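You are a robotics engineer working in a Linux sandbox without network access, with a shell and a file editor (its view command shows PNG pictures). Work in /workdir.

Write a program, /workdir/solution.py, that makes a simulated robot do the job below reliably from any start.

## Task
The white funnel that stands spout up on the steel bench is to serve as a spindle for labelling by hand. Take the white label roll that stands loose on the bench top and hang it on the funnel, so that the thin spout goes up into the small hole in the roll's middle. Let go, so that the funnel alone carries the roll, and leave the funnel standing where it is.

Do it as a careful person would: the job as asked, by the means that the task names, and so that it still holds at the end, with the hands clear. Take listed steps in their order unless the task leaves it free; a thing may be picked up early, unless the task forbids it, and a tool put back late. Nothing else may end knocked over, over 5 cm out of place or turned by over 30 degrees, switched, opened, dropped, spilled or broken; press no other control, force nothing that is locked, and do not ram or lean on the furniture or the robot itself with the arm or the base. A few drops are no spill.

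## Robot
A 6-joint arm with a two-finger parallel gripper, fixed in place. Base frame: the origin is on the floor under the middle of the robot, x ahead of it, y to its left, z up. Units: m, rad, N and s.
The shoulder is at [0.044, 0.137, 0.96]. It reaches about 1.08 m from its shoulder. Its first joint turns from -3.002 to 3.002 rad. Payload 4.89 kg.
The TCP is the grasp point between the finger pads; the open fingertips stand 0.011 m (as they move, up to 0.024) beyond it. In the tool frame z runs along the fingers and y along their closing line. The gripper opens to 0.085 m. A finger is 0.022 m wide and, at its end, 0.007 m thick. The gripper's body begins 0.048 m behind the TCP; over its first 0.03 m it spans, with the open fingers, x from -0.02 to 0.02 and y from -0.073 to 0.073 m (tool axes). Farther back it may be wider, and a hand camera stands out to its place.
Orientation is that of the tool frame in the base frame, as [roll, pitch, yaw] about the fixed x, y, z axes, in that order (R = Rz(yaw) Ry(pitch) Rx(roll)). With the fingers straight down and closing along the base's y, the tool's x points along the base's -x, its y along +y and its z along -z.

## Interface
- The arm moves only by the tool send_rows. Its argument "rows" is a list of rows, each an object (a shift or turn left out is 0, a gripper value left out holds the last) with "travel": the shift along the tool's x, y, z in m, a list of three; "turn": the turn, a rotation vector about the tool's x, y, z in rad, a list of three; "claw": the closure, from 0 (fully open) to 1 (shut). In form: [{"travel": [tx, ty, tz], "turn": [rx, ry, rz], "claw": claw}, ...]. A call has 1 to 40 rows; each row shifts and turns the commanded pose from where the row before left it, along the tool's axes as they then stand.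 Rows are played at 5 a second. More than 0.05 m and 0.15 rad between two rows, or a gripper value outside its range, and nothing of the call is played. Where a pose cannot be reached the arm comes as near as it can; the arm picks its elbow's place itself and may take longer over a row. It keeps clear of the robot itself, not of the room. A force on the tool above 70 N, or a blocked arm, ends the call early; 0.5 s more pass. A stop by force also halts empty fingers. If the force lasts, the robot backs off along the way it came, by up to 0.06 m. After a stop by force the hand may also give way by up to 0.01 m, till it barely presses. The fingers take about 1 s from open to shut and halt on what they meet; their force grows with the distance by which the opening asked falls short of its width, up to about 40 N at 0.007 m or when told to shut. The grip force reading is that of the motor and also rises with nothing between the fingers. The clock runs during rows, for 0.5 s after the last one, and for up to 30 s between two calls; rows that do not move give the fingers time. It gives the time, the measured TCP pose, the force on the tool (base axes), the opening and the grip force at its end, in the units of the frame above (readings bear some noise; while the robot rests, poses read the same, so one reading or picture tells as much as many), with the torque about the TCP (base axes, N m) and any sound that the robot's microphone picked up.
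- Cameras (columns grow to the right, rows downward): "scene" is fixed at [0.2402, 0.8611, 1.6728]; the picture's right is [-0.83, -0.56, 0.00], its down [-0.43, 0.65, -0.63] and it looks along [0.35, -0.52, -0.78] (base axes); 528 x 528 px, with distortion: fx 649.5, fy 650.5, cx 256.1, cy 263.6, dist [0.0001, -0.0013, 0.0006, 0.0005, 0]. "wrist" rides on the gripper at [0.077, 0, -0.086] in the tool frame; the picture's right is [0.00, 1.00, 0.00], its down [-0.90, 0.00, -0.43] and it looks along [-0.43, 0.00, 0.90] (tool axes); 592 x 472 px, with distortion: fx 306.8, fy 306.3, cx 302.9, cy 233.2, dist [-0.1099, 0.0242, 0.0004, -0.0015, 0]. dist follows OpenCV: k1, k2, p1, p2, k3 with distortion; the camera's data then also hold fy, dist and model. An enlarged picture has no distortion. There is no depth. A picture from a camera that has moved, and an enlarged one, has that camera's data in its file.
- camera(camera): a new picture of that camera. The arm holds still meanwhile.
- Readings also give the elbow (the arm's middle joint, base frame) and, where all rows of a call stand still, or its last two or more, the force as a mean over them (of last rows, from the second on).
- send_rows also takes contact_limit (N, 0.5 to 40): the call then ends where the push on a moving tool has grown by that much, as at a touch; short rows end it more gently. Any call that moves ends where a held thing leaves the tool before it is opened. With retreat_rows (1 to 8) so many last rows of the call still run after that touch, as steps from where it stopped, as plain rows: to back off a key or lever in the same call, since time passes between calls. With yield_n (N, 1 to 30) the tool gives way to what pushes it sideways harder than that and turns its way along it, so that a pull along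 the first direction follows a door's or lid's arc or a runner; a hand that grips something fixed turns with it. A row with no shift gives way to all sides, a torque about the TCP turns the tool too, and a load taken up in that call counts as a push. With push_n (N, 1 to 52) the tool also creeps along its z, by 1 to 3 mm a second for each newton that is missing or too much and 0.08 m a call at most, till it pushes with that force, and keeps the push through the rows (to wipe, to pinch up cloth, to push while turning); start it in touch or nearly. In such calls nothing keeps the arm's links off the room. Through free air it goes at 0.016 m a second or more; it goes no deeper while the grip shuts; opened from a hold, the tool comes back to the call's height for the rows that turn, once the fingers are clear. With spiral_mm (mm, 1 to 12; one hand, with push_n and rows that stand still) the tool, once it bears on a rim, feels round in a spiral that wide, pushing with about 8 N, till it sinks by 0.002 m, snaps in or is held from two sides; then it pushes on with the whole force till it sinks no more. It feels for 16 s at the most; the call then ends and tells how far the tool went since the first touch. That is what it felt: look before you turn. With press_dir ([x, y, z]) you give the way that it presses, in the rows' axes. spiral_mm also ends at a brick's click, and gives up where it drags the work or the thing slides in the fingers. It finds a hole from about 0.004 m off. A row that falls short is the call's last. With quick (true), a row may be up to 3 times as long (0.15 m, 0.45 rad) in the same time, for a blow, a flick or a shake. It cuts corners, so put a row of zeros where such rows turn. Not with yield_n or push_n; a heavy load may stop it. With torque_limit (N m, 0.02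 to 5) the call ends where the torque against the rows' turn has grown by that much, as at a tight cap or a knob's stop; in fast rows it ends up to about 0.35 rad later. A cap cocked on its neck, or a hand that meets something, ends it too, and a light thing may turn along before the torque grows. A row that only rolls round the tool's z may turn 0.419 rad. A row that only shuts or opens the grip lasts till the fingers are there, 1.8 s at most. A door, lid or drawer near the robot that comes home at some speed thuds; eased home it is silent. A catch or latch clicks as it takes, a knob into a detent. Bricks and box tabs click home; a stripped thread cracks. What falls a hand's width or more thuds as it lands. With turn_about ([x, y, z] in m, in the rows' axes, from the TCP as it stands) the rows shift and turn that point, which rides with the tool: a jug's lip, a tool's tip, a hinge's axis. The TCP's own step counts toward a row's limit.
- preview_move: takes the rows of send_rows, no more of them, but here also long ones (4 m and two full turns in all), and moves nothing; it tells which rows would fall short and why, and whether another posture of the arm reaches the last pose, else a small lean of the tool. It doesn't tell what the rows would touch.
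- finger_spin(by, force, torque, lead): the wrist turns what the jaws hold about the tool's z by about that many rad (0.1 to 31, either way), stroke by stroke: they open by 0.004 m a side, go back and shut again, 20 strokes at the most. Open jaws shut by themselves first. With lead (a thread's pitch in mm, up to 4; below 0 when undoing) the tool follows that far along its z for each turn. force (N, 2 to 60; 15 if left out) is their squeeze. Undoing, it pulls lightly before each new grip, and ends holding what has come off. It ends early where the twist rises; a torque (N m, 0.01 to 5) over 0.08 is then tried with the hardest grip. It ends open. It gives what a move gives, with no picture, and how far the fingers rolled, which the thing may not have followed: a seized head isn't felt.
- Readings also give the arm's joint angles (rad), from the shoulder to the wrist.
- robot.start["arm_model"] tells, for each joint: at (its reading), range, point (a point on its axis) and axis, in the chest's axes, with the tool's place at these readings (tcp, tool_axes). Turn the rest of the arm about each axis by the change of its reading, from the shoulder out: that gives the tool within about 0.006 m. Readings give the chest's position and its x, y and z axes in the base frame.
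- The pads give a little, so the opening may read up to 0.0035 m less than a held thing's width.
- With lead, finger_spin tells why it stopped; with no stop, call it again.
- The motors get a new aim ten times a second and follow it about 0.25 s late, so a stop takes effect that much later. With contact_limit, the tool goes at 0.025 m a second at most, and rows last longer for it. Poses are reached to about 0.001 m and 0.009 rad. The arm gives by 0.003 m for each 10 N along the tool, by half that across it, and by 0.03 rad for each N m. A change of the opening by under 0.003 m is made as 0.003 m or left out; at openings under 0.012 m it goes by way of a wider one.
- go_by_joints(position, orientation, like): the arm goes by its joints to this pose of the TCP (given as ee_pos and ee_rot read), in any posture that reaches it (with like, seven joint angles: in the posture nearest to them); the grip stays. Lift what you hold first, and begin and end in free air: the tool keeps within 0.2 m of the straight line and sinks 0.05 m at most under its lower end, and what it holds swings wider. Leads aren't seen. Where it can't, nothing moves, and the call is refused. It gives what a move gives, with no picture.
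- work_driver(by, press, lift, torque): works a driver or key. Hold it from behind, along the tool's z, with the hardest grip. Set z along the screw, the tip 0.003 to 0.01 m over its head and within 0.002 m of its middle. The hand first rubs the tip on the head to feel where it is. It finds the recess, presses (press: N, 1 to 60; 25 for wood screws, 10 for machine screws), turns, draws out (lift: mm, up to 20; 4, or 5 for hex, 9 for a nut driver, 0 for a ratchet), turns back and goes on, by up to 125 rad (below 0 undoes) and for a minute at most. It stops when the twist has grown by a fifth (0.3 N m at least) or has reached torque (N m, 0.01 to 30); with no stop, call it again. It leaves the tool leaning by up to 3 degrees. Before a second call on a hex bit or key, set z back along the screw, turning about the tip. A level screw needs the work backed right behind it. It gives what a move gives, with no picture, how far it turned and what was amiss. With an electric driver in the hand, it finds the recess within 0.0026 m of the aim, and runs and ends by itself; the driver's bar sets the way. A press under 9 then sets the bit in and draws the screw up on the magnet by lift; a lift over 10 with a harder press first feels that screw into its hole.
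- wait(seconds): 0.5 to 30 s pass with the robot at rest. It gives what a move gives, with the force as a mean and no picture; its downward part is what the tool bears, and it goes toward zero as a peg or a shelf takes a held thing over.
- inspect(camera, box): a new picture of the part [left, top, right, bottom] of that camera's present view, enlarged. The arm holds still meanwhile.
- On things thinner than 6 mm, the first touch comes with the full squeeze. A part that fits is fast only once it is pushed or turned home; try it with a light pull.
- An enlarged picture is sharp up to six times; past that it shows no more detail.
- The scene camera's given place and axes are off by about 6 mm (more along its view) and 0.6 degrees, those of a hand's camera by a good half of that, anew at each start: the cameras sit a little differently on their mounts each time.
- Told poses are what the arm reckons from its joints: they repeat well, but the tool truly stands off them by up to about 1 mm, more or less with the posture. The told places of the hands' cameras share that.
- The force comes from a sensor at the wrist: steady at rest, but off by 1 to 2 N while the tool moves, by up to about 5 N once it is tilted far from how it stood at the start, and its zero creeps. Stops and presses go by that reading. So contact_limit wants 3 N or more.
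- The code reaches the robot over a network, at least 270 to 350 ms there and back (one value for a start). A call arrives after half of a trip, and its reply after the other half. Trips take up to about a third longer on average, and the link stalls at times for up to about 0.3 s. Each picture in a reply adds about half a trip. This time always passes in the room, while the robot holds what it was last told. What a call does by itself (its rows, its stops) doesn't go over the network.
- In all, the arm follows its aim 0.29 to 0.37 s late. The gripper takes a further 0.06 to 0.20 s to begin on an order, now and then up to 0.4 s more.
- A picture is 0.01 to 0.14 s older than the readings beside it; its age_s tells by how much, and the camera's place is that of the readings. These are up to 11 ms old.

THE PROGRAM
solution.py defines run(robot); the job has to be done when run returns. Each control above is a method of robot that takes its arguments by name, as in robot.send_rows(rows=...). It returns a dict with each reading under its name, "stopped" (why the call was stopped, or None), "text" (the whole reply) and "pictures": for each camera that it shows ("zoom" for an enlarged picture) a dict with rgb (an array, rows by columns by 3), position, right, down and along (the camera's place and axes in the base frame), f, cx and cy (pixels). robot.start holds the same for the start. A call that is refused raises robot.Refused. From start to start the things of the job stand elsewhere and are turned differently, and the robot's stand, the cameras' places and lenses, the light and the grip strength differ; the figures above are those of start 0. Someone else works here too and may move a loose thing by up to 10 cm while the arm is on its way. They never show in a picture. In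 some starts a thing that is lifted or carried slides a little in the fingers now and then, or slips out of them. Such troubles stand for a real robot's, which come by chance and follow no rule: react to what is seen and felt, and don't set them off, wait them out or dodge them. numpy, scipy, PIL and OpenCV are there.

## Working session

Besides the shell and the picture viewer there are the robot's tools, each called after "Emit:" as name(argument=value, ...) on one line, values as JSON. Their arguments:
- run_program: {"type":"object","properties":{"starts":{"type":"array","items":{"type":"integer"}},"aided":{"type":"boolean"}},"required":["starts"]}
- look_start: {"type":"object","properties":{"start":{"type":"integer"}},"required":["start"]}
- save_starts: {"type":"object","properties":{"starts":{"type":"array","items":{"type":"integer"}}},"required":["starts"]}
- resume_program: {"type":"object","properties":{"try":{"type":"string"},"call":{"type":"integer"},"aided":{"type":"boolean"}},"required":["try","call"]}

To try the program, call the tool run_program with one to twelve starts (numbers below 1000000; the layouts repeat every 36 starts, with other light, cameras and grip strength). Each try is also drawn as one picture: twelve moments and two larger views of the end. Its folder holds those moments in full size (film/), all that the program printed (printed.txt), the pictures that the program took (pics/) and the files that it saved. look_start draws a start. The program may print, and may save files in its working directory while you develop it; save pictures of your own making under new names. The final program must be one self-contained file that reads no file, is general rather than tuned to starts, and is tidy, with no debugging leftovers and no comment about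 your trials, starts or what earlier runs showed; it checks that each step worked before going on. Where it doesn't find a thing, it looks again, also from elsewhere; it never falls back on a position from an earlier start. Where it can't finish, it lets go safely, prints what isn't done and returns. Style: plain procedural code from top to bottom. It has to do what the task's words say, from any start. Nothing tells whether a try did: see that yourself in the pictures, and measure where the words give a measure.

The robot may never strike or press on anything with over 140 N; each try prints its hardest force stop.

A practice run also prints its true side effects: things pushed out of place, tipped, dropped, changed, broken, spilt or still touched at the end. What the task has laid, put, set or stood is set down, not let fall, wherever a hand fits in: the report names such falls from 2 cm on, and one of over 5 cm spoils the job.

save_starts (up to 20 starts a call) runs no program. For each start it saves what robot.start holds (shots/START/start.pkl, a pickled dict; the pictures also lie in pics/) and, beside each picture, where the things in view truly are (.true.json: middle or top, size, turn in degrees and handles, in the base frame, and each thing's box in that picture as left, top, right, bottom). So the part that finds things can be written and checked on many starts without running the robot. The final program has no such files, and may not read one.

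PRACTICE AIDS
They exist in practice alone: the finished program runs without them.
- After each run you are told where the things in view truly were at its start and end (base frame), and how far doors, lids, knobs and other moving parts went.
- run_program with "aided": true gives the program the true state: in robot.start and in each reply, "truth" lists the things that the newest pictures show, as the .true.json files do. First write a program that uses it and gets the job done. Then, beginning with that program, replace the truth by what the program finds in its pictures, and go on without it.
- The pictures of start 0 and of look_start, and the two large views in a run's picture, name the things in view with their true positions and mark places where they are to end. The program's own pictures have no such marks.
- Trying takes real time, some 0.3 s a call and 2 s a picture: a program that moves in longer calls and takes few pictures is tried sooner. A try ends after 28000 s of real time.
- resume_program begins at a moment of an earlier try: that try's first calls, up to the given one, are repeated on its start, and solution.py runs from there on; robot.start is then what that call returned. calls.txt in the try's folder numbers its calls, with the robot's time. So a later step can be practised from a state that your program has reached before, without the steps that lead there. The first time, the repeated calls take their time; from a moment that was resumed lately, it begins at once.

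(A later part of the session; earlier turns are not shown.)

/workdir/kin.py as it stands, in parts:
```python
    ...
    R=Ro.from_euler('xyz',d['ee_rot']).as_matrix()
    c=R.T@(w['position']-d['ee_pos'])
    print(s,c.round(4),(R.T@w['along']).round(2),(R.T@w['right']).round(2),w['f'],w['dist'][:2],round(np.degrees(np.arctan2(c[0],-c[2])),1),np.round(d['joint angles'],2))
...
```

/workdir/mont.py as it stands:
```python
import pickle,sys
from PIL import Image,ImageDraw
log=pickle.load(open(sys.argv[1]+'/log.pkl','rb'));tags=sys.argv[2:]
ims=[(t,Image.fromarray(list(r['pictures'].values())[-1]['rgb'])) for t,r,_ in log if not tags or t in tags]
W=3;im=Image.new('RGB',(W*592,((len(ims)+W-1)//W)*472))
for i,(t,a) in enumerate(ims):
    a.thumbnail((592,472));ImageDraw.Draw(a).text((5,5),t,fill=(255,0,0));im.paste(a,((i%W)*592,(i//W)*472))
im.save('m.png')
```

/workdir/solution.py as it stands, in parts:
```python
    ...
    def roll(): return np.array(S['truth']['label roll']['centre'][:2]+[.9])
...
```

Emit:
run_program(starts=[0,1,3,4,7,12], aided=true)

```text
start 0: the program ran to its end; ended at 42 s after 31 calls; force stops 0; side effects: none; picture: runs/006_start0/film.png
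truly, at the start (base frame, m): label roll middle [0.517, 0.67, 0.929], turned -68.0 degrees; funnel middle [0.643, 0.46, 0.962], turned 66.0 degrees
truly, at the end (base frame, m): label roll middle [0.638, 0.45, 0.997], turned -83.0 degrees; funnel middle [0.643, 0.46, 0.962], turned 66.0 degrees; thermometer key middle [0.851, 0.605, 0.919], slid to -0.0 (shut 0.0, open 0.002); probe thermometer middle [0.915, 0.542, 0.909], turned -45.0 degrees
truly, parts that move: thermometer key slides from 0 (shut) to 2 (open) mm: -0 at the start, -0 to -0 on the way, -0 at the end; print key slides from 0 (shut) to 2 (open) mm: -0 at the start, -0 to -0 on the way, -0 at the end; printer switch turns from -24 (shut) to 24 (open) degrees: -24 at the start, -24 to -24 on the way, -24 at the end; feed key slides from 0 (shut) to 2 (open) mm: -0 at the start, -0 to -0 on the way, -0 at the end; shop scale tare button slides from 0 (shut) to 2 (open) mm: -0 at the start, -0 to -0 on the way, -0 at the end

start 1: the program ran to its end; ended at 44 s after 31 calls; force stops 0; side effects: none; picture: runs/006_start1/film.png
truly, at the start (base frame, m): label roll middle [0.54, 0.63, 0.929], turned 46.0 degrees; funnel middle [0.863, 0.315, 0.962], turned -169.0 degrees
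truly, at the end (base frame, m): label roll middle [0.868, 0.314, 0.997], turned 5.0 degrees; funnel middle [0.86, 0.312, 0.962], turned -169.0 degrees; probe thermometer middle [0.873, 0.561, 0.909], turned -45.0 degrees; thermometer key middle [0.809, 0.625, 0.919], slid to -0.0 (shut 0.0, open 0.002); empty pint tub middle [1.089, 0.467, 0.937], turned -45.0 degrees
truly, parts that move: thermometer key slides from 0 (shut) to 2 (open) mm: -0 at the start, -0 to -0 on the way, -0 at the end; top bench drawer unit drawer slides from 0 (shut) to 635 (open) mm: 0 at the start, 0 to 0 on the way, 0 at the end; print key slides from 0 (shut) to 2 (open) mm: -0 at the start, -0 to -0 on the way, -0 at the end; shop scale tare button slides from 0 (shut) to 2 (open) mm: -0 at the start, -0 to -0 on the way, -0 at the end; printer switch turns from -24 (shut) to 24 (open) degrees: -24 at the start, -24 to -24 on the way, -24 at the end; feed key slides from 0 (shut) to 2 (open) mm: -0 at the start, -0 to -0 on the way, -0 at the end

start 3: the program ran to its end; ended at 49 s after 31 calls; force stops 0; side effects: none; picture: runs/006_start3/film.png
truly, at the start (base frame, m): label roll middle [0.581, 0.669, 0.929], turned -41.0 degrees; funnel middle [0.921, 0.296, 0.962], turned 145.0 degrees
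truly, at the end (base frame, m): label roll middle [0.93, 0.29, 0.997], turned -73.0 degrees; funnel middle [0.921, 0.296, 0.962], turned 145.0 degrees; empty pint tub middle [1.054, 0.431, 0.937], turned -45.0 degrees; probe thermometer middle [0.849, 0.537, 0.909], turned -45.0 degrees; used tasting cup middle [1.156, 0.329, 0.935], turned -45.0 degrees; thermometer key middle [0.785, 0.601, 0.919], slid to -0.0 (shut 0.0, open 0.002)
truly, parts that move: thermometer key slides from 0 (shut) to 2 (open) mm: -0 at the start, -0 to -0 on the way, -0 at the end; printer switch turns from -24 (shut) to 24 (open) degrees: -24 at the start, -24 to -24 on the way, -24 at the end; feed key slides from 0 (shut) to 2 (open) mm: -0 at the start, -0 to -0 on the way, -0 at the end; print key slides from 0 (shut) to 2 (open) mm: -0 at the start, -0 to -0 on the way, -0 at the end; shop scale tare button slides from 0 (shut) to 2 (open) mm: -0 at the start, -0 to -0 on the way, -0 at the end; microwave timer dial turns from 0 (shut) to 300 (open) degrees: 0 at the start, 0 to 0 on the way, 0 at the end

start 4: the program ran to its end; ended at 45 s after 31 calls; force stops 0; side effects: none; picture: runs/006_start4/film.png
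truly, at the start (base frame, m): label roll middle [0.07, 0.851, 0.929], turned -148.0 degrees; funnel middle [0.344, 0.875, 0.962], turned 86.0 degrees
truly, at the end (base frame, m): label roll middle [0.343, 0.865, 0.997], turned -165.0 degrees; funnel middle [0.343, 0.875, 0.962], turned 86.0 degrees; probe thermometer middle [0.22, 0.978, 0.909], turned 0.0 degrees; thermometer key middle [0.13, 0.978, 0.919], slid to -0.0 (shut 0.0, open 0.002); empty pint tub middle [0.44, 1.1, 0.937], turned 0.0 degrees
truly, parts that move: thermometer key slides from 0 (shut) to 2 (open) mm: -0 at the start, -0 to -0 on the way, -0 at the end; top bench drawer unit drawer slides from 0 (shut) to 635 (open) mm: 0 at the start, 0 to 0 on the way, 0 at the end; printer switch turns from -24 (shut) to 24 (open) degrees: -24 at the start, -24 to -24 on the way, -24 at the end; print key slides from 0 (shut) to 2 (open) mm: -0 at the start, -0 to -0 on the way, -0 at the end; feed key slides from 0 (shut) to 2 (open) mm: -0 at the start, -0 to -0 on the way, -0 at the end

start 7: the program ran to its end; ended at 83 s after 59 calls; force stops 0; side effects: none; picture: runs/006_start7/film.png
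truly, at the start (base frame, m): label roll middle [0.312, 0.957, 0.929], turned -144.0 degrees; funnel middle [0.496, 0.944, 0.962], turned -12.0 degrees
truly, at the end (base frame, m): label roll middle [0.486, 0.944, 0.997], turned -156.0 degrees; funnel middle [0.496, 0.944, 0.962], turned -13.0 degrees; empty pint tub middle [0.49, 1.1, 0.937], turned 0.0 degrees; used tasting cup middle [0.635, 1.1, 0.935], turned 0.0 degrees; probe thermometer middle [0.27, 1.119, 0.909], turned 0.0 degrees; thermometer key middle [0.18, 1.119, 0.919], slid to -0.0 (shut 0.0, open 0.002)
truly, parts that move: thermometer key slides from 0 (shut) to 2 (open) mm: -0 at the start, -0 to -0 on the way, -0 at the end; printer switch turns from -24 (shut) to 24 (open) degrees: -24 at the start, -24 to -24 on the way, -24 at the end; feed key slides from 0 (shut) to 2 (open) mm: -0 at the start, -0 to -0 on the way, -0 at the end; print key slides from 0 (shut) to 2 (open) mm: -0 at the start, -0 to -0 on the way, -0 at the end; printer cover turns from 0 (shut) to 100 (open) degrees: -0 at the start, -0 to -0 on the way, -0 at the end; shop scale tare button slides from 0 (shut) to 2 (open) mm: -0 at the start, -0 to -0 on the way, -0 at the end
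LOST
LOST

start 12: the program ran to its end; ended at 47 s after 31 calls; force stops 0; side effects: none; picture: runs/006_start12/film.png
truly, at the start (base frame, m): label roll middle [0.662, 0.712, 0.929], turned -18.0 degrees; funnel middle [0.883, 0.286, 0.962], turned 138.0 degrees
truly, at the end (base frame, m): label roll middle [0.891, 0.28, 0.997], turned -49.0 degrees; funnel middle [0.884, 0.286, 0.962], turned 138.0 degrees; probe thermometer middle [0.928, 0.476, 0.909], turned -45.0 degrees; thermometer key middle [0.864, 0.539, 0.919], slid to -0.0 (shut 0.0, open 0.002)
truly, parts that move: thermometer key slides from 0 (shut) to 2 (open) mm: -0 at the start, -0 to -0 on the way, -0 at the end; print key slides from 0 (shut) to 2 (open) mm: -0 at the start, -0 to -0 on the way, -0 at the end; top bench drawer unit drawer slides from 0 (shut) to 635 (open) mm: 0 at the start, 0 to 0 on the way, 0 at the end; printer switch turns from -24 (shut) to 24 (open) degrees: -24 at the start, -24 to -24 on the way, -24 at the end; feed key slides from 0 (shut) to 2 (open) mm: -0 at the start, -0 to -0 on the way, -0 at the end; shop scale tare button slides from 0 (shut) to 2 (open) mm: -0 at the start, -0 to -0 on the way, -0 at the end; microwave timer dial turns from 0 (shut) to 300 (open) degrees: 0 at the start, 0 to 0 on the way, 0 at the end
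```

```bash
cd /workdir; echo 1; tail -19 runs/006_start1/lines.txt | grep -v '_s '; echo 7; grep -v '_s \|^roll_' runs/006_start7/lines.txt | tail -42; python mont.py runs/006_start3 lifted fun_near over over_z seated after
```

```text
1
lifted 21.8 [0.54, 0.6295, 1.0798] [-0.1, 0.9, -2.0] 0.0716 35.0 None None [([0.539, 0.628, 1.073], 1), ([0.863, 0.315, 0.962], 0)]
move 26.2 [0.7927, 0.272, 1.0819] [0.2, 1.2, -2.1] 0.0709 30.7 None None [([0.789, 0.269, 1.075], 2), ([0.863, 0.315, 0.962], 0)]
fun_near 26.2 [0.7927, 0.272, 1.0819] [0.2, 1.2, -2.1] 0.0709 30.7 None None [([0.789, 0.27, 1.075], 2), ([0.863, 0.315, 0.962], 0)]
move 29.1 [0.8725, 0.3174, 1.0746] [0.1, 1.0, -2.1] 0.0698 30.6 None None [([0.868, 0.314, 1.066], 2), ([0.863, 0.315, 0.962], 0)]
over 29.1 [0.8725, 0.3174, 1.0746] [0.1, 1.0, -2.1] 0.0698 30.6 None None [([0.868, 0.314, 1.067], 2), ([0.863, 0.315, 0.962], 0)]
over_z 29.1 [0.8725, 0.3174, 1.0746] [0.1, 1.0, -2.1] 0.0698 30.6 None None [([0.868, 0.314, 1.067], 2), ([0.863, 0.315, 0.962], 0)]
move 31.9 [0.8733, 0.3168, 1.0503] [0.4, 1.2, -1.6] 0.0698 30.5 None None [([0.868, 0.314, 1.042], 2), ([0.863, 0.315, 0.962], 0)]
part 31.9 [0.8733, 0.3168, 1.0503] [0.4, 1.2, -1.6] 0.0698 30.5 None None [([0.868, 0.314, 1.042], 2), ([0.863, 0.315, 0.962], 0)]
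move 35.5 [0.8733, 0.3165, 1.0058] [0.4, 1.2, -0.1] 0.0698 30.3 stopped in row 2: the force on the tool chang None [([0.868, 0.314, 0.997], 2), ([0.86, 0.312, 0.962], 0)]
wait 36.8 [0.8733, 0.3165, 1.0058] [0.4, 1.3, -0.3] 0.0698 30.8 None None [([0.868, 0.314, 0.997], 2), ([0.86, 0.312, 0.962], 0)]
seated 36.8 [0.8733, 0.3165, 1.0058] [0.4, 1.3, -0.3] 0.0698 30.8 None None [([0.868, 0.314, 0.997], 2), ([0.86, 0.312, 0.962], 0)]
open 39.1 [0.8733, 0.3165, 1.0058] [0.4, 1.6, 0.2] 0.0853 0.0 None None [([0.868, 0.314, 0.997], 2), ([0.86, 0.312, 0.962], 0)]
open 39.1 [0.8733, 0.3165, 1.0058] [0.4, 1.6, 0.2] 0.0853 0.0 None None [([0.868, 0.314, 0.997], 2), ([0.86, 0.312, 0.962], 0)]
move 41.5 [0.8381, 0.2972, 1.0652] [-0.1, 1.5, -1.1] 0.0853 0.1 None None [([0.868, 0.314, 0.997], 2), ([0.86, 0.312, 0.962], 0)]
after 41.5 [0.8381, 0.2972, 1.0652] [-0.1, 1.5, -1.1] 0.0853 0.1 None None [([0.868, 0.314, 0.997], 2), ([0.86, 0.312, 0.962], 0)]
move 43.9 [0.7505, 0.2489, 1.0655] [-0.1, 1.3, -0.3] 0.0853 0.1 None None [([0.868, 0.314, 0.997], 2), ([0.86, 0.312, 0.962], 0)]
after2 43.9 [0.7505, 0.2489, 1.0655] [-0.1, 1.3, -0.3] 0.0853 0.1 None None [([0.868, 0.314, 0.997], 2), ([0.86, 0.312, 0.962], 0)]
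7
fun_far 5.3 [0.4415, 0.7919, 1.1208] [-0.9, 0.6, 0.1] 0.0851 0.0 None None [([0.312, 0.957, 0.929], 0), ([0.496, 0.944, 0.962], 0)]
move 8.5 [0.2984, 0.8385, 1.0595] [-1.3, 1.0, -0.1] 0.0851 0.1 None None [([0.312, 0.957, 0.929], 0), ([0.496, 0.944, 0.962], 0)]
move 10.8 [0.3061, 0.9076, 1.0011] [-1.2, 0.1, 0.4] 0.0851 0.1 None None [([0.312, 0.957, 0.929], 0), ([0.496, 0.944, 0.962], 0)]
move 12.8 [0.3113, 0.9571, 0.9834] [-1.3, 0.1, 0.1] 0.0851 0.0 None None [([0.312, 0.957, 0.929], 0), ([0.496, 0.944, 0.962], 0)]
move 15.7 [0.3118, 0.9569, 0.9368] [-1.0, 0.5, 0.7] 0.0851 0.1 None None [([0.312, 0.957, 0.929], 0), ([0.496, 0.944, 0.962], 0)]
close 18.9 [0.3116, 0.9568, 0.937] [-1.6, 0.8, 0.9] 0.0707 28.3 None None [([0.312, 0.957, 0.929], 0), ([0.496, 0.944, 0.962], 0)]
move 21.5 [0.3118, 0.9575, 1.0797] [-1.1, 0.2, -2.2] 0.0707 28.9 None None [([0.312, 0.958, 1.072], 0), ([0.496, 0.944, 0.962], 0)]
lifted 21.5 [0.3118, 0.9575, 1.0797] [-1.1, 0.2, -2.2] 0.0707 28.9 None None [([0.312, 0.958, 1.072], 0), ([0.496, 0.944, 0.962], 0)]
move 24.1 [0.4343, 0.8773, 1.0801] [-1.1, 1.0, 0.3] 0.0091 1.0 stopped in row 5: the held thing left the too None [([0.38, 0.915, 0.929], 0), ([0.496, 0.944, 0.962], 0)]
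open 26.6 [0.4342, 0.8774, 1.0801] [-1.0, 0.9, 0.1] 0.0851 0.0 None None [([0.38, 0.915, 0.929], 0), ([0.496, 0.944, 0.962], 0)]
lost 26.6 [0.4342, 0.8774, 1.0801] [-1.0, 0.9, 0.1] 0.0851 0.0 None None [([0.38, 0.915, 0.929], 0), ([0.496, 0.944, 0.962], 0)]
move 29.3 [0.3565, 0.7975, 1.0605] [-1.0, 0.3, -0.2] 0.0851 0.1 None None [([0.38, 0.915, 0.929], 0), ([0.496, 0.944, 0.962], 0)]
move 32.1 [0.3694, 0.8657, 0.9995] [-1.3, 0.3, -0.1] 0.0851 0.1 None None [([0.38, 0.915, 0.929], 0), ([0.496, 0.944, 0.962], 0)]
move 34.2 [0.3804, 0.915, 0.9852] [-1.8, 0.4, 0.0] 0.0851 0.1 None None [([0.38, 0.915, 0.929], 0), ([0.496, 0.944, 0.962], 0)]
move 37.2 [0.3809, 0.9152, 0.9361] [-1.4, 0.6, 0.3] 0.0851 0.0 None None [([0.38, 0.915, 0.929], 0), ([0.496, 0.944, 0.962], 0)]
close 40.1 [0.3809, 0.9151, 0.9361] [-1.4, -0.1, 0.7] 0.0703 28.0 None None [([0.381, 0.915, 0.929], 0), ([0.496, 0.944, 0.962], 0)]
move 42.9 [0.3802, 0.9155, 1.0691] [-0.9, 0.5, -0.2] 0.0201 0.8 stopped in row 8: the held thing left the too None [([0.384, 0.919, 0.929], 0), ([0.496, 0.944, 0.962], 0)]
open 45.3 [0.3803, 0.9154, 1.0689] [-0.8, 0.5, -0.5] 0.0847 0.0 None None [([0.384, 0.919, 0.929], 0), ([0.496, 0.944, 0.962], 0)]
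lost 45.3 [0.3803, 0.9154, 1.0689] [-0.8, 0.5, -0.5] 0.0847 0.0 None None [([0.384, 0.919, 0.929], 0), ([0.496, 0.944, 0.962], 0)]
move 48.1 [0.3602, 0.8013, 1.0599] [-0.5, 1.2, -0.4] 0.0847 0.1 None None [([0.384, 0.919, 0.929], 0), ([0.496, 0.944, 0.962], 0)]
move 50.8 [0.3737, 0.8696, 1.0] [-1.0, 0.7, 0.8] 0.0847 0.0 None None [([0.384, 0.919, 0.929], 0), ([0.496, 0.944, 0.962], 0)]
move 52.8 [0.3845, 0.9185, 0.9851] [-1.4, 0.3, 0.1] 0.0847 0.0 None None [([0.384, 0.919, 0.929], 0), ([0.496, 0.944, 0.962], 0)]
move 55.9 [0.3845, 0.9191, 0.9363] [-1.1, 0.2, 0.0] 0.0847 0.2 None None [([0.384, 0.919, 0.929], 0), ([0.496, 0.944, 0.962], 0)]
close 58.9 [0.3843, 0.9193, 0.936] [-0.9, 0.9, 0.3] 0.0703 28.7 None None [([0.384, 0.919, 0.929], 0), ([0.496, 0.944, 0.962], 0)]
move 61.5 [0.3842, 0.9194, 1.0799] [-0.8, 0.6, -2.1] 0.0703 28.6 None None [([0.384, 0.919, 1.073], 0), ([0.496, 0.944, 0.962], 0)]
lifted 61.5 [0.3842, 0.9194, 1.0799] [-0.8, 0.6, -2.1] 0.0703 28.6 None None [([0.384, 0.919, 1.073], 0), ([0.496, 0.944, 0.962], 0)]
move 64.0 [0.4605, 0.8595, 1.0801] [-1.1, -0.1, -2.6] 0.0699 27.5 None None [([0.46, 0.859, 1.071], 3), ([0.496, 0.944, 0.962], 0)]
fun_near 64.0 [0.4605, 0.8595, 1.0801] [-1.1, -0.1, -2.6] 0.0699 27.5 None None [([0.46, 0.859, 1.071], 3), ([0.496, 0.944, 0.962], 0)]
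move 67.2 [0.4862, 0.9463, 1.0754] [-0.9, 0.8, -1.9] 0.0699 28.2 None None [([0.486, 0.945, 1.066], 8), ([0.496, 0.944, 0.962], 0)]
over 67.2 [0.4862, 0.9463, 1.0754] [-0.9, 0.8, -1.9] 0.0699 28.2 None None [([0.486, 0.945, 1.066], 8), ([0.496, 0.944, 0.962], 0)]
over_z 67.2 [0.4862, 0.9463, 1.0754] [-0.9, 0.8, -1.9] 0.0699 28.2 None None [([0.486, 0.945, 1.066], 8), ([0.496, 0.944, 0.962], 0)]
move 70.4 [0.4863, 0.9456, 1.05] [-1.3, 0.5, -1.6] 0.0699 28.1 None None [([0.486, 0.944, 1.04], 7), ([0.496, 0.944, 0.962], 0)]
part 70.4 [0.4863, 0.9456, 1.05] [-1.3, 0.5, -1.6] 0.0699 28.1 None None [([0.486, 0.944, 1.04], 7), ([0.496, 0.944, 0.962], 0)]
move 74.0 [0.4865, 0.9458, 1.0109] [-1.0, 0.7, -0.9] 0.0699 28.5 stopped in row 2: the force on the tool chang None [([0.486, 0.945, 1.001], 7), ([0.496, 0.943, 0.962], 0)]
wait 75.4 [0.4865, 0.9458, 1.0109] [-0.9, 0.6, -1.4] 0.0699 28.1 None None [([0.486, 0.945, 1.001], 7), ([0.496, 0.943, 0.962], 0)]
seated 75.4 [0.4865, 0.9458, 1.0109] [-0.9, 0.6, -1.4] 0.0699 28.1 None None [([0.486, 0.945, 1.001], 7), ([0.495, 0.943, 0.962], 0)]
open 77.5 [0.4864, 0.9459, 1.011] [-1.3, 0.7, -0.8] 0.0851 0.1 None None [([0.486, 0.944, 0.997], 4), ([0.496, 0.944, 0.962], 0)]
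open 77.5 [0.4864, 0.9459, 1.011] [-1.3, 0.7, -0.8] 0.0851 0.1 None None [([0.486, 0.944, 0.997], 4), ([0.496, 0.944, 0.962], 0)]
move 79.9 [0.4753, 0.9076, 1.0716] [-0.9, 0.5, -0.4] 0.0851 0.1 None None [([0.486, 0.944, 0.997], 4), ([0.496, 0.944, 0.962], 0)]
after 79.9 [0.4753, 0.9076, 1.0716] [-0.9, 0.5, -0.4] 0.0851 0.1 None None [([0.486, 0.944, 0.997], 4), ([0.496, 0.944, 0.962], 0)]
move 82.8 [0.4474, 0.8114, 1.071] [-1.0, 0.8, -0.5] 0.0851 0.1 None None [([0.486, 0.944, 0.997], 4), ([0.496, 0.944, 0.962], 0)]
after2 82.8 [0.4474, 0.8114, 1.071] [-1.0, 0.8, -0.5] 0.0851 0.1 None None [([0.486, 0.944, 0.997], 4), ([0.496, 0.944, 0.962], 0)]
```

View /workdir/m.png

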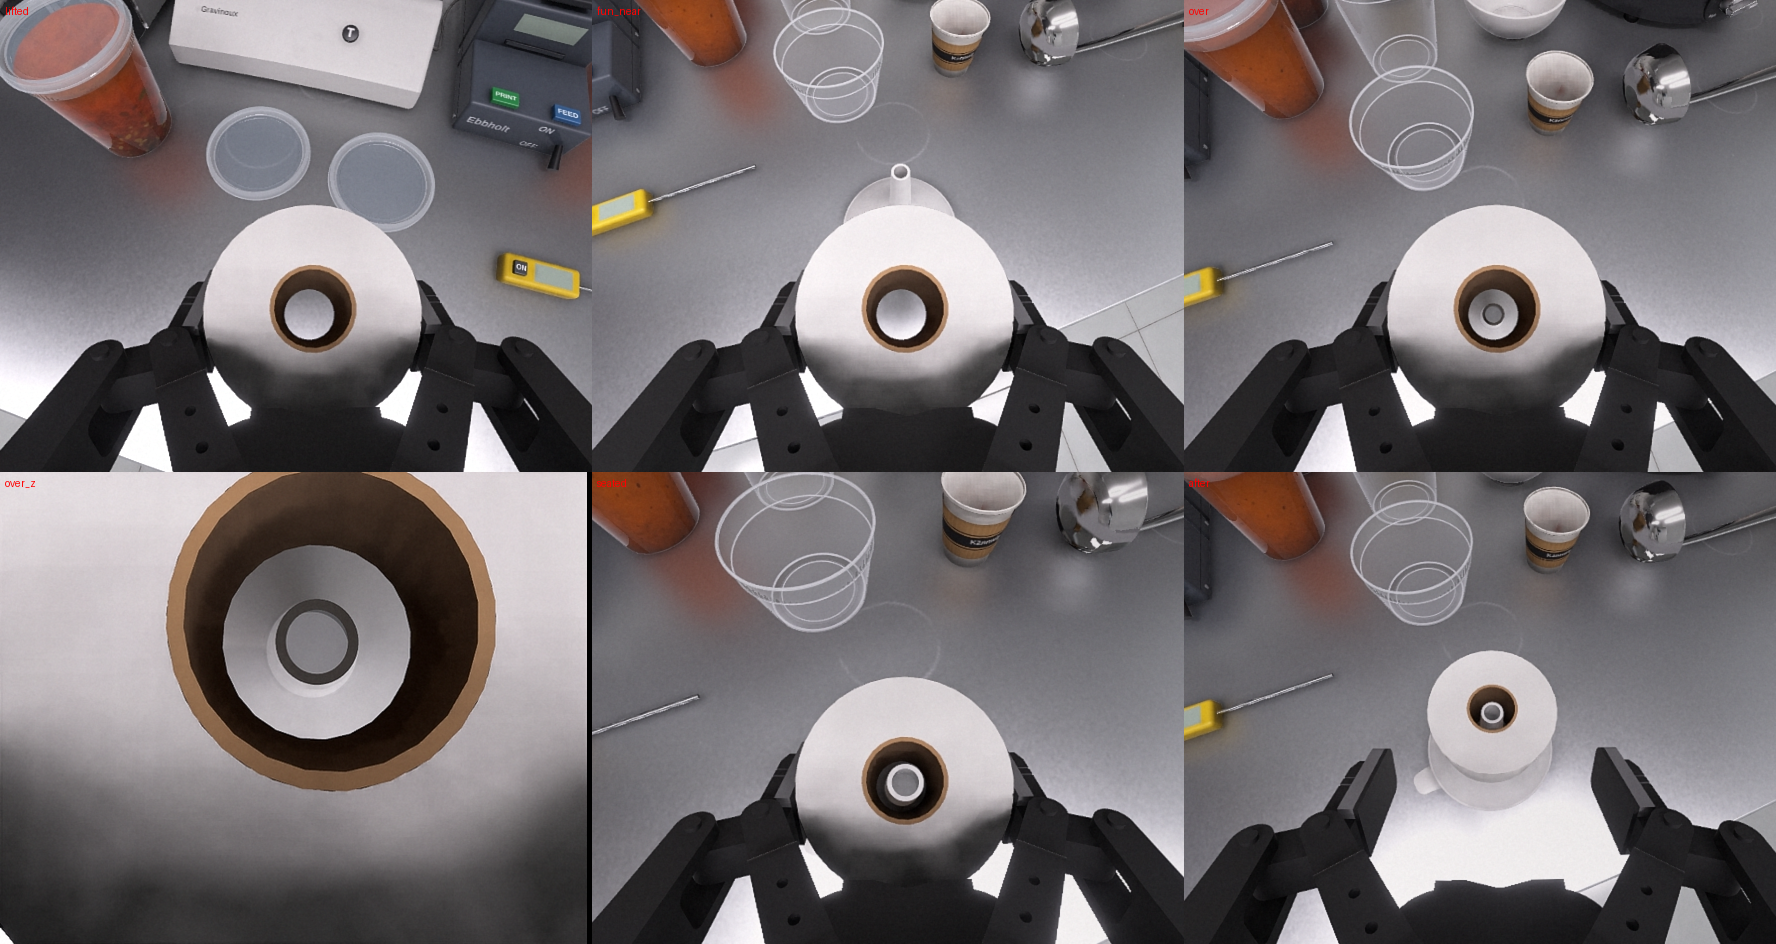

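```bash
mkdir -p /workdir/dev; cd /workdir/dev; cat > vis.py <<'E'
import cv2
import numpy as np
from scipy.spatial.transform import Rotation

UP = np.array([0.0, 0.0, 1.0])

# Sizes in metres. Heights on a thing count from its foot.
BENCH_Z = 0.90
ROLL_R, CORE_R, BORE_R, ROLL_H = 0.035, 0.0140, 0.0124, 0.058
RIM_R, CONE_R, CONE_Z = 0.0575, 0.056, 0.003
NECK_R, NECK_Z, TIP_R, TIP_BORE_R, TIP_Z = 0.008, 0.075, 0.0057, 0.0044, 0.125
PAD_HALF_WIDTH, PAD_THICKNESS, PAD_END = 0.011, 0.007, 0.011


def unit(v):
    return v / np.maximum(np.linalg.norm(v, axis=-1, keepdims=True), 1e-9)


def camera_axes(pic):
    return np.array([pic["right"], pic["down"], pic["along"]], float)


def project(pic, points):
    """Pixels (column, row) of base-frame points; far off the picture where they are out of view."""
    local = (points - pic["position"]) @ camera_axes(pic).T
    depth = np.maximum(local[..., 2], 1e-4)
    x, y = np.clip(local[..., 0] / depth, -2, 2), np.clip(local[..., 1] / depth, -2, 2)
    k1, k2, p1, p2, k3 = pic.get("dist", np.zeros(5))
    r2 = x * x + y * y
    gain = 1 + r2 * (k1 + r2 * (k2 + r2 * k3))
    u = pic["f"] * (x * gain + 2 * p1 * x * y + p2 * (r2 + 2 * x * x)) + pic["cx"]
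    v = pic.get("fy", pic["f"]) * (y * gain + p1 * (r2 + 2 * y * y) + 2 * p2 * x * y) + pic["cy"]
    return np.where((local[..., 2:] > 0.01) & (r2[..., None] < 3), np.stack([u, v], -1), -1e4)


def sample(image, pixels):
    """Interpolated values of an image at pixels of shape (m, n, 2); zero outside it."""
    return cv2.remap(image, pixels.astype(np.float32), None, cv2.INTER_LINEAR)


def prepare(pic):
    """A copy of the picture with its brightness slopes and a mask of where things can be seen."""
    rgb = np.asarray(pic["rgb"], np.float32)
    grey = cv2.GaussianBlur(rgb.mean(axis=2), (0, 0), 0.7)
    slope = np.dstack([cv2.Sobel(grey, cv2.CV_32F, 1, 0), cv2.Sobel(grey, cv2.CV_32F, 0, 1)]) / 8
    steep = np.linalg.norm(slope, axis=2)
    grain = max(float(np.median(steep)), 0.4)
    angle = 2 * np.arctan2(slope[..., 1], slope[..., 0])
    weight = steep ** 2 / (steep ** 2 + (3 * grain) ** 2)
    free = np.zeros(grey.shape, np.float32)
    free[2:-2, 2:-2] = 1
    return dict(pic, position=np.array(pic["position"], float), grey=grey, slope=slope, grain=grain, free=free,
                colour=cv2.GaussianBlur(rgb, (0, 0), 0.7),
                direction=np.dstack([weight * np.cos(angle), weight * np.sin(angle)]))


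# An outline is a list of parts (points, inner, shown, sign) for m placings at once: points on an
# edge, points one step along that edge, which of them face the camera, and the sign of the
# brightness step across the edge (0: either).

def outline_pixels(pic, outline):
    """Pixels, edge normals, visibility, sign and part number of all points of an outline."""
    points, ahead, shown = (np.concatenate([part[k] for part in outline], axis=1) for k in range(3))
    counts = [part[0].shape[1] for part in outline]
    pixels = project(pic, points)
    normals = unit(project(pic, ahead) - pixels)[..., ::-1] * [1, -1]
    shown = shown & (sample(pic["free"], pixels) > 0.99)
    return pixels, normals, shown, np.repeat([part[3] for part in outline], counts), np.repeat(range(len(counts)), counts)


def edge_agreement(pic, outline, field):
    """For each placing, how well the picture's edges run along the outline (-1 to 1)."""
    pixels, normals, shown, _, part = outline_pixels(pic, outline)
    found = sample(field, pixels)
    nx, ny = normals[..., 0], normals[..., 1]
    agree = found[..., 0] * (nx * nx - ny * ny) + found[..., 1] * 2 * nx * ny
    return (agree * shown).sum(axis=1) / np.maximum(shown.sum(axis=1), 0.4 * len(part))


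def nearest_edges(pic, pixels, normals, sign, reach):
    """Distance along each normal to the clearest edge within reach, and whether there is one."""
    steps = np.arange(-reach - 0.25, reach + 0.3, 0.25)
    slope = sample(pic["slope"], pixels[:, None] + steps[None, :, None] * normals[:, None])
    across = (slope * normals[:, None]).sum(axis=2)
    across = np.where(sign[:, None] == 0, np.abs(across), across * sign[:, None])
    peak = (across >= np.roll(across, 1, axis=1)) & (across >= np.roll(across, -1, axis=1))
    peak &= (across > 2.5 * pic["grain"]) & (across > 0.85 * np.linalg.norm(slope, axis=2))
    peak[:, [0, -1]] = False
    merit = peak * np.sqrt(np.abs(across)) * np.exp(-(steps / reach) ** 2)
    return steps[merit.argmax(axis=1)], peak.any(axis=1)


def fit(pic, model, guess, spread, reaches=(5, 4, 3, 2, 2, 1.5)):
    """Move a model's parameters till its outline lies on the picture's edges.

    spread tells how far each parameter may be from the guess. Returns the parameters and, for each
    part of the outline, the numbers of its points that are in view and that lie on an edge."""
    guess, spread = np.array(guess, float), np.array(spread, float)
    values = guess.copy()
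    nudges = np.vstack([np.zeros(len(guess)), np.diag(spread * 0.01)])
    for reach in reaches:
        pixels, normals, shown, sign, _ = outline_pixels(pic, model(values + nudges))
        gap, found = nearest_edges(pic, pixels[0], normals[0], sign, reach)
        rates = ((pixels[1:] - pixels[0]) * normals[0]).sum(axis=2).T / 0.01
        step = np.zeros(len(guess))
        for _ in range(4):
            weight = (found & shown[0]) / (1 + ((gap - rates @ step) / (0.3 * reach)) ** 2)
            step = np.linalg.solve((rates.T * weight) @ rates + np.eye(len(guess)),
                                   (rates.T * weight) @ gap + (guess - values) / spread)
        values += step * spread
    pixels, normals, shown, sign, part = outline_pixels(pic, model(values[None]))
    found = nearest_edges(pic, pixels[0], normals[0], sign, reaches[-1])[1] & shown[0]
    return values, np.bincount(part, shown[0]), np.bincount(part, found)


def pad_outline(tcp, axes, opening, shifts):
    """The open finger pads' edges as the hand camera sees them, moved against each camera shift."""
    w, inner, outer, end = PAD_HALF_WIDTH, opening / 2, opening / 2 + PAD_THICKNESS, PAD_END
    edges = [((w, outer - 0.001, end), (w, inner + 0.002, end)),
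             ((w - 0.005, inner, end), (0.005 - w, inner, end)),
             ((-w, inner, end - 0.006), (-w, inner, end - 0.028)),
             ((w, outer, end - 0.012), (w, outer, end - 0.001))]
    outline = []
    for side in (1, -1):
        for a, b in edges:
            a, b = (tcp + axes @ (np.array(p) * [1, side, 1]) for p in (a, b))
            points = np.linspace(a, b, 8) - shifts[:, None]
            outline.append((points, points + 0.01 * (b - a), np.ones(points.shape[:2], bool), PADSIGN * side))
    return outline
PADSIGN = -1


def calibrate(pic, reading):
    """The hand camera's true place less its told one, in its own axes, from the open finger pads."""
    tcp, axes = np.array(reading["ee_pos"]), Rotation.from_euler("xyz", reading["ee_rot"]).as_matrix()

    def model(shifts):
        return pad_outline(tcp, axes, reading["opening"], shifts @ camera_axes(pic))

    across, along = np.arange(-0.014, 0.0141, 0.001), np.arange(-0.02, 0.0201, 0.002)
    shifts = np.stack(np.meshgrid(across, across, along), -1).reshape(-1, 3)
    pixels, normals, _, sign, _ = outline_pixels(pic, model(shifts))
    slope = cv2.GaussianBlur(pic["slope"] / (pic["grey"][..., None] + 20), (0, 0), 1.2)
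    contrast = (sample(slope, pixels) * normals).sum(axis=2) * sign
    shift, shown, found = fit(pic, model, shifts[np.tanh(contrast / 0.05).mean(axis=1).argmax()], [0.003] * 3, (3, 2, 2, 1.5))
    return shift, found.sum() / max(shown.sum(), 1)
E
cat > t1.py <<'E'
import pickle,os,sys
from vis import *
import vis
from PIL import Image
def draw(pic,outline,k=4,pad=15):
    px,n,sh,sg,part=outline_pixels(pic,outline);px=px[0][sh[0]]
    lo=np.maximum(px.min(0).astype(int)-pad,0);hi=px.max(0).astype(int)+pad
    im=cv2.resize(np.ascontiguousarray(pic['rgb'][lo[1]:hi[1],lo[0]:hi[0]]),None,fx=k,fy=k,interpolation=cv2.INTER_CUBIC)
    for p in px: cv2.circle(im,tuple(np.round((p-lo+.5)*k-.5).astype(int)),1,(255,0,0),-1)
    return im
if __name__=='__main__':
  out=[];ims=[]
  for s in sorted(int(s) for s in os.listdir('../shots')):
    d=pickle.load(open(f'../shots/{s}/start.pkl','rb'));pic=prepare(d['pictures']['wrist'])
    sh,q=calibrate(pic,d);out.append(np.r_[sh*1000,q])
    if s in(0,4,7): ims.append(draw(pic,pad_outline(np.array(d['ee_pos']),Rotation.from_euler('xyz',d['ee_rot']).as_matrix(),d['opening'],sh[None]@camera_axes(pic)),4))
  out=np.array(out);print(out.round(1).tolist()[:14],out.mean(0),out.std(0),np.sort(out[:,3]).round(2))
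  W=max(i.shape[1] for i in ims)
  Image.fromarray(np.vstack([np.pad(i,((0,0),(0,W-i.shape[1]),(0,0))) for i in ims])).save('../m.png')
E
time python t1.py
```

```text
[[-5.1, -1.1, -1.7, 0.8], [-0.2, -3.7, 1.2, 0.6], [1.1, -1.3, -2.7, 0.6], [-0.5, 0.0, -14.2, 0.6], [4.3, 0.1, 10.9, 0.6], [-0.8, -3.9, -1.3, 0.8], [-1.9, -1.7, -2.1, 0.6], [1.0, -1.3, 11.1, 0.7], [2.0, -3.5, 3.1, 0.6], [-2.1, -2.6, 6.5, 0.6], [0.9, -1.9, -1.4, 0.6], [-2.5, -3.2, -3.3, 0.6], [-2.0, -6.2, -3.3, 0.6], [-0.3, -1.4, 3.6, 0.6]] [ 0.07598221 -1.75752991  1.0081479   0.61523438] [2.1176111  2.23974215 5.06967242 0.07250804] [0.45 0.47 0.5  0.52 0.55 0.56 0.56 0.58 0.58 0.58 0.58 0.58 0.58 0.58
 0.59 0.59 0.59 0.61 0.61 0.61 0.61 0.61 0.61 0.61 0.62 0.62 0.62 0.64
 0.64 0.64 0.66 0.66 0.66 0.69 0.69 0.7  0.73 0.77 0.77 0.8 ]
real	0m12.387s
user	0m10.989s
sys	0m1.561s
```

View /workdir/m.png

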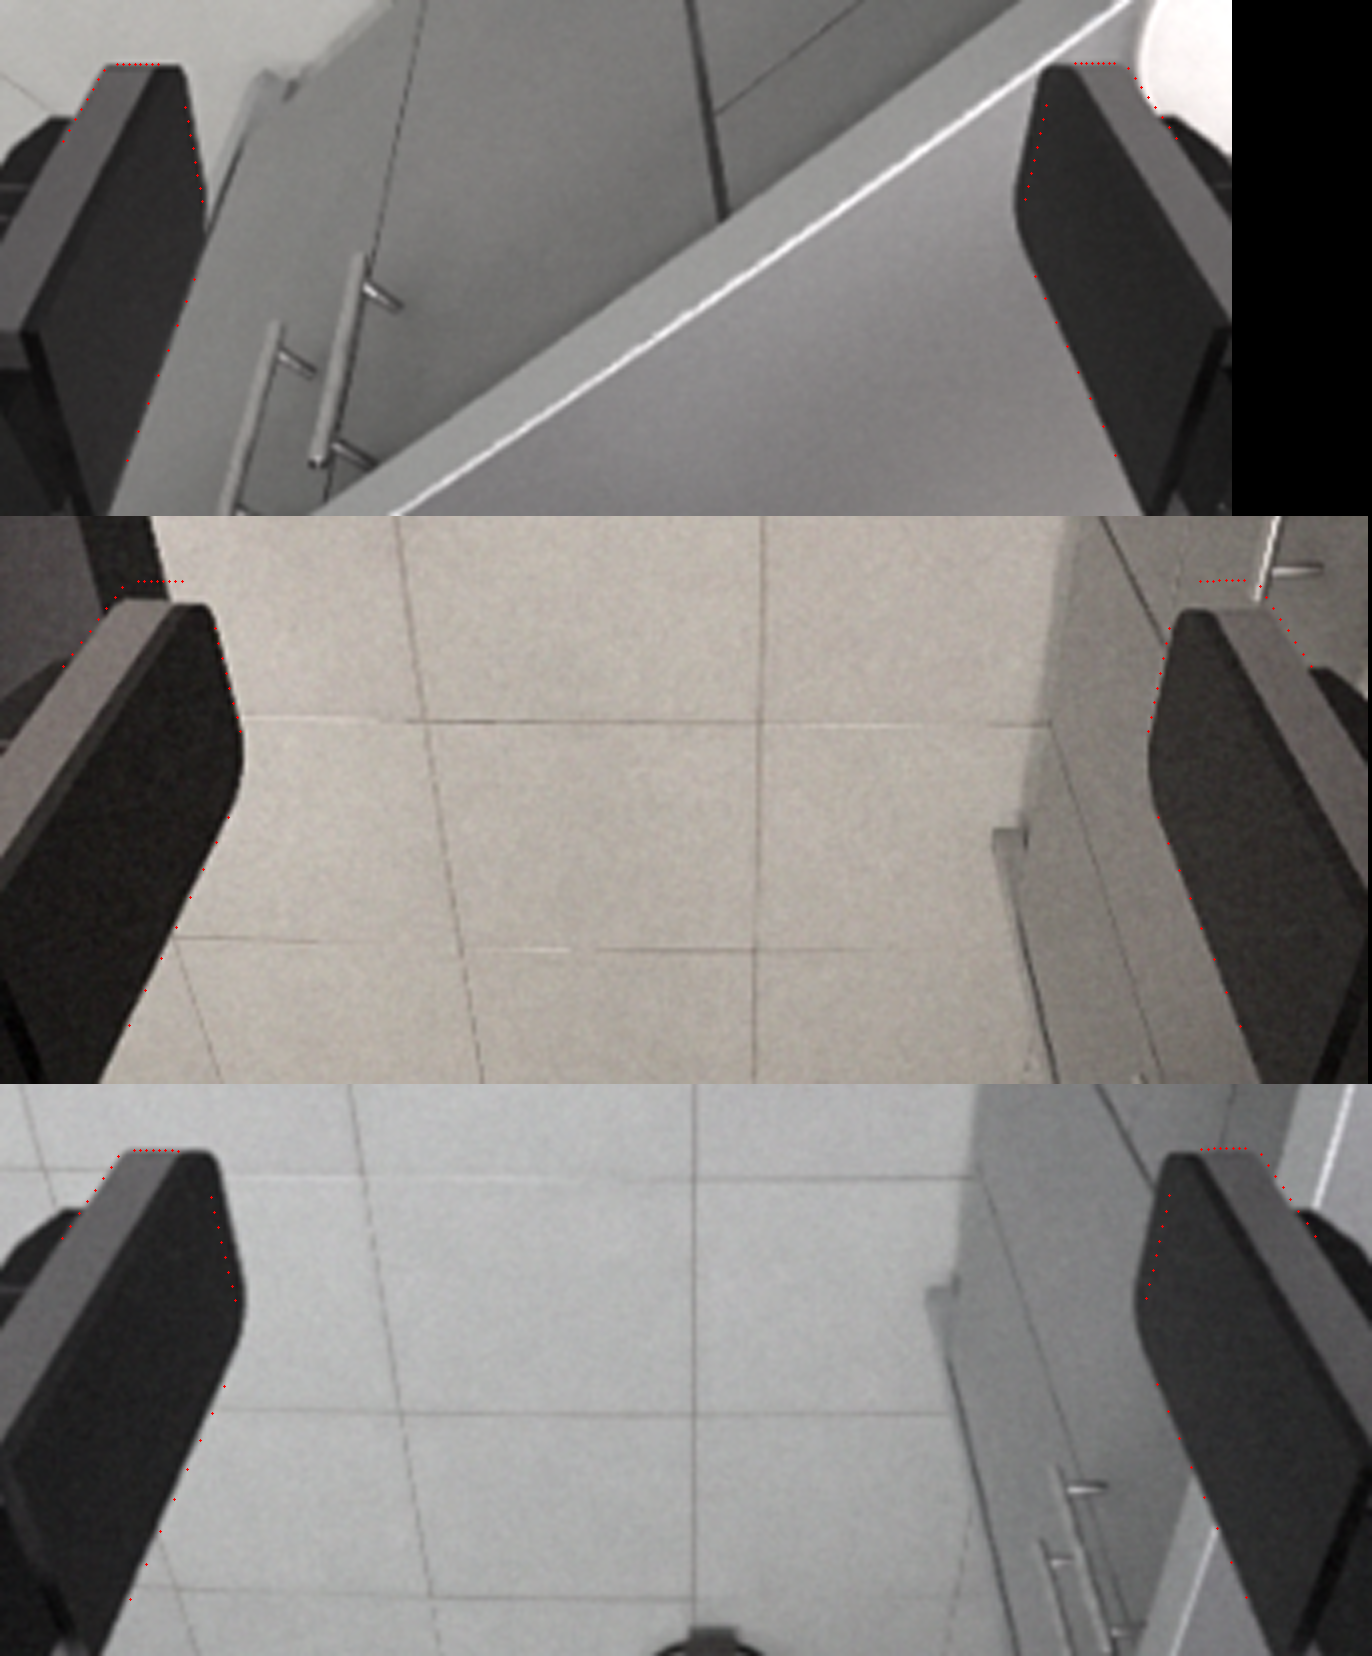

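```bash
cd /workdir/dev; cat > t2.py <<'E'
import pickle,os,sys
from vis import *
from t1 import draw
from PIL import Image
from scipy.optimize import least_squares
D=[]
for s in sorted(int(s) for s in os.listdir('../shots')):
    d=pickle.load(open(f'../shots/{s}/start.pkl','rb'));pic=prepare(d['pictures']['wrist'])
    D.append((d,pic,np.array(d['ee_pos']),Rotation.from_euler('xyz',d['ee_rot']).as_matrix()))
def model(g,d,pic,tcp,axes,v):
    end,yin,yout,wn,wf,lean,end2=g
    i=d['opening']/2+yin;o=d['opening']/2+yout
    edges=[((wn,o-.001,end),(wn,i+.002,end)),((.006,i,end2),(-.006,i,end2)),((-wf,i+lean*.006,end-.006),(-wf,i+lean*.028,end-.028)),((wn,o+lean*.009,end-.009),(wn,o,end-.001)),
      ((wn,i+.0013+lean*.03,end-.03),(wn,i+.0013,end-.004))]
    out=[]
    for side in (1,-1):
        for a,b in edges[:4]:
            a,b=(tcp+axes@(np.array(p)*[1,side,1]) for p in (a,b))
            P=np.linspace(a,b,8);Q=P+.01*(b-a)
            def tr(P):
                R=Rotation.from_rotvec(v[:,3:]@camera_axes(pic)).as_matrix()
                return np.einsum('mnj,mjk->mnk',P[None]-pic['position']-(v[:,:3]@camera_axes(pic))[:,None],R)+pic['position']
            out.append((tr(P),tr(Q),np.ones((len(v),8),bool),-side))
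    return out
g=np.array([.011,0,.007,.011,.011,0,.011]);gs=np.array([.002,.0007,.001,.0005,.0005,.03,.002])
V=np.array([np.r_[calibrate(p,d)[0],0,0,0] for d,p,_,_ in D]);vs=np.array([.0025,.0025,.005,.004,.004,.004])
g0=g.copy()
for it,reach in enumerate([6,6,5,4,3,3,2,2,2]):
    A=np.zeros((7+6*len(D),)*2);b=np.zeros(len(A));res=[]
    for k,(dd,v) in enumerate(zip(D,V)):
        pic=dd[1];px,n,sh,sg,part=outline_pixels(pic,model(g,*dd,v+np.vstack([np.zeros(6),np.diag(vs*.01)])))
        gap,f=nearest_edges(pic,px[0],n[0],sg,reach)
        Jv=((px[1:]-px[0])*n[0]).sum(2).T/.01
        Jg=np.array([((outline_pixels(pic,model(g+np.eye(7)[j]*gs*.01,*dd,v[None]))[0][0]-px[0])*n[0]).sum(1)/.01 for j in range(7)]).T
        J=np.c_[Jg,Jv];w=4*f/(1+(gap/(.3*reach))**2);ix=np.r_[0:7,7+6*k:13+6*k]
        A[np.ix_(ix,ix)]+=(J.T*w)@J;b[ix]+=(J.T*w)@gap;res.append(np.where(f,gap,np.nan))
    st=np.linalg.solve(A+np.eye(len(A)),b+np.r_[(g0-g)/gs,(-V/vs).ravel()])
    g=g+st[:7]*gs;V=V+st[7:].reshape(-1,6)*vs
    print((g*1000).round(2),np.nanstd(res).round(2),np.isfinite(res).mean().round(2))
print((V.mean(0)*1000).round(2),(V.std(0)*1000).round(2));print(np.nanmean(res,0).round(1));print(np.isfinite(res).mean(1).round(2))
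np.save('V.npy',V)
print((V[[0,1,3,4,7,12]]*1000).round(1))
E
python t2.py
```

```text
[ 8.54 -0.38  6.72 10.37 10.59 -0.83 10.43] 1.7 0.88
[ 8.85 -0.46  6.95 10.09 10.34 -0.34 10.33] 0.53 0.88
[ 8.73 -0.43  6.89 10.15 10.39 -1.24 10.43] 0.43 0.88
[ 8.77 -0.43  6.92 10.12 10.36 -1.46 10.42] 0.4 0.88
[ 8.63 -0.39  6.82 10.22 10.44 -1.64 10.53] 0.38 0.88
[ 8.58 -0.39  6.79 10.25 10.47 -0.81 10.53] 0.39 0.88
[ 8.38 -0.34  6.67 10.38 10.59 -0.47 10.65] 0.35 0.87
[ 8.35 -0.32  6.65 10.4  10.6  -1.02 10.71] 0.35 0.87
[ 8.32 -0.31  6.63 10.42 10.62 -1.02 10.72] 0.35 0.87
[-0.05 -0.16  0.2   0.11  1.31  1.4 ] [2.01 2.18 4.98 1.42 1.9  3.31]
[-0.1 -0.1 -0.1 -0.1 -0.1  0.1  0.4  0.5 -0.  -0.1 -0.1 -0.  -0.  -0.1
 -0.1 -0.  -0.1 -0.  -0.  -0.   0.  -0.   0.1  0.1  0.2 -0.1 -0.1 -0.1
 -0.1  0.   0.   0.   0.   0.1  0.1  0.1  0.1  0.  -0.2 -0.3 -0.  -0.1
 -0.  -0.1 -0.  -0.  -0.  -0.1  0.1  0.1  0.2  0.2  0.2  0.2  0.2  0.3
  nan  0.3  0.   0.1  0.1  0.1  0.  -0.1]
[0.94 0.78 0.95 0.67 0.7  0.95 0.92 0.97 0.92 0.88 0.67 0.94 0.67 0.92
 0.61 0.95 0.92 0.92 0.95 0.94 0.91 0.78 0.89 0.67 0.91 0.94 0.95 0.94
 0.95 0.97 0.95 0.95 0.95 0.95 0.92 0.91 0.73 0.75 0.97 0.67]
[[ -4.9   0.3  -3.   -2.9   0.8   1.7]
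 [ -0.4  -3.2   1.4   2.5   1.6   0.6]
 [ -0.4   1.4 -14.7  -2.7   2.6   4.6]
 [  4.    0.2  11.6   0.7  -0.9  -6.9]
 [  0.9   0.5   9.2   0.9   1.   -2.7]
 [ -1.7  -4.3  -3.8  -0.3   1.3   2.6]]/workdir/dev/t2.py:40: RuntimeWarning: Mean of empty slice
  print((V.mean(0)*1000).round(2),(V.std(0)*1000).round(2));print(np.nanmean(res,0).round(1));print(np.isfinite(res).mean(1).round(2))
```

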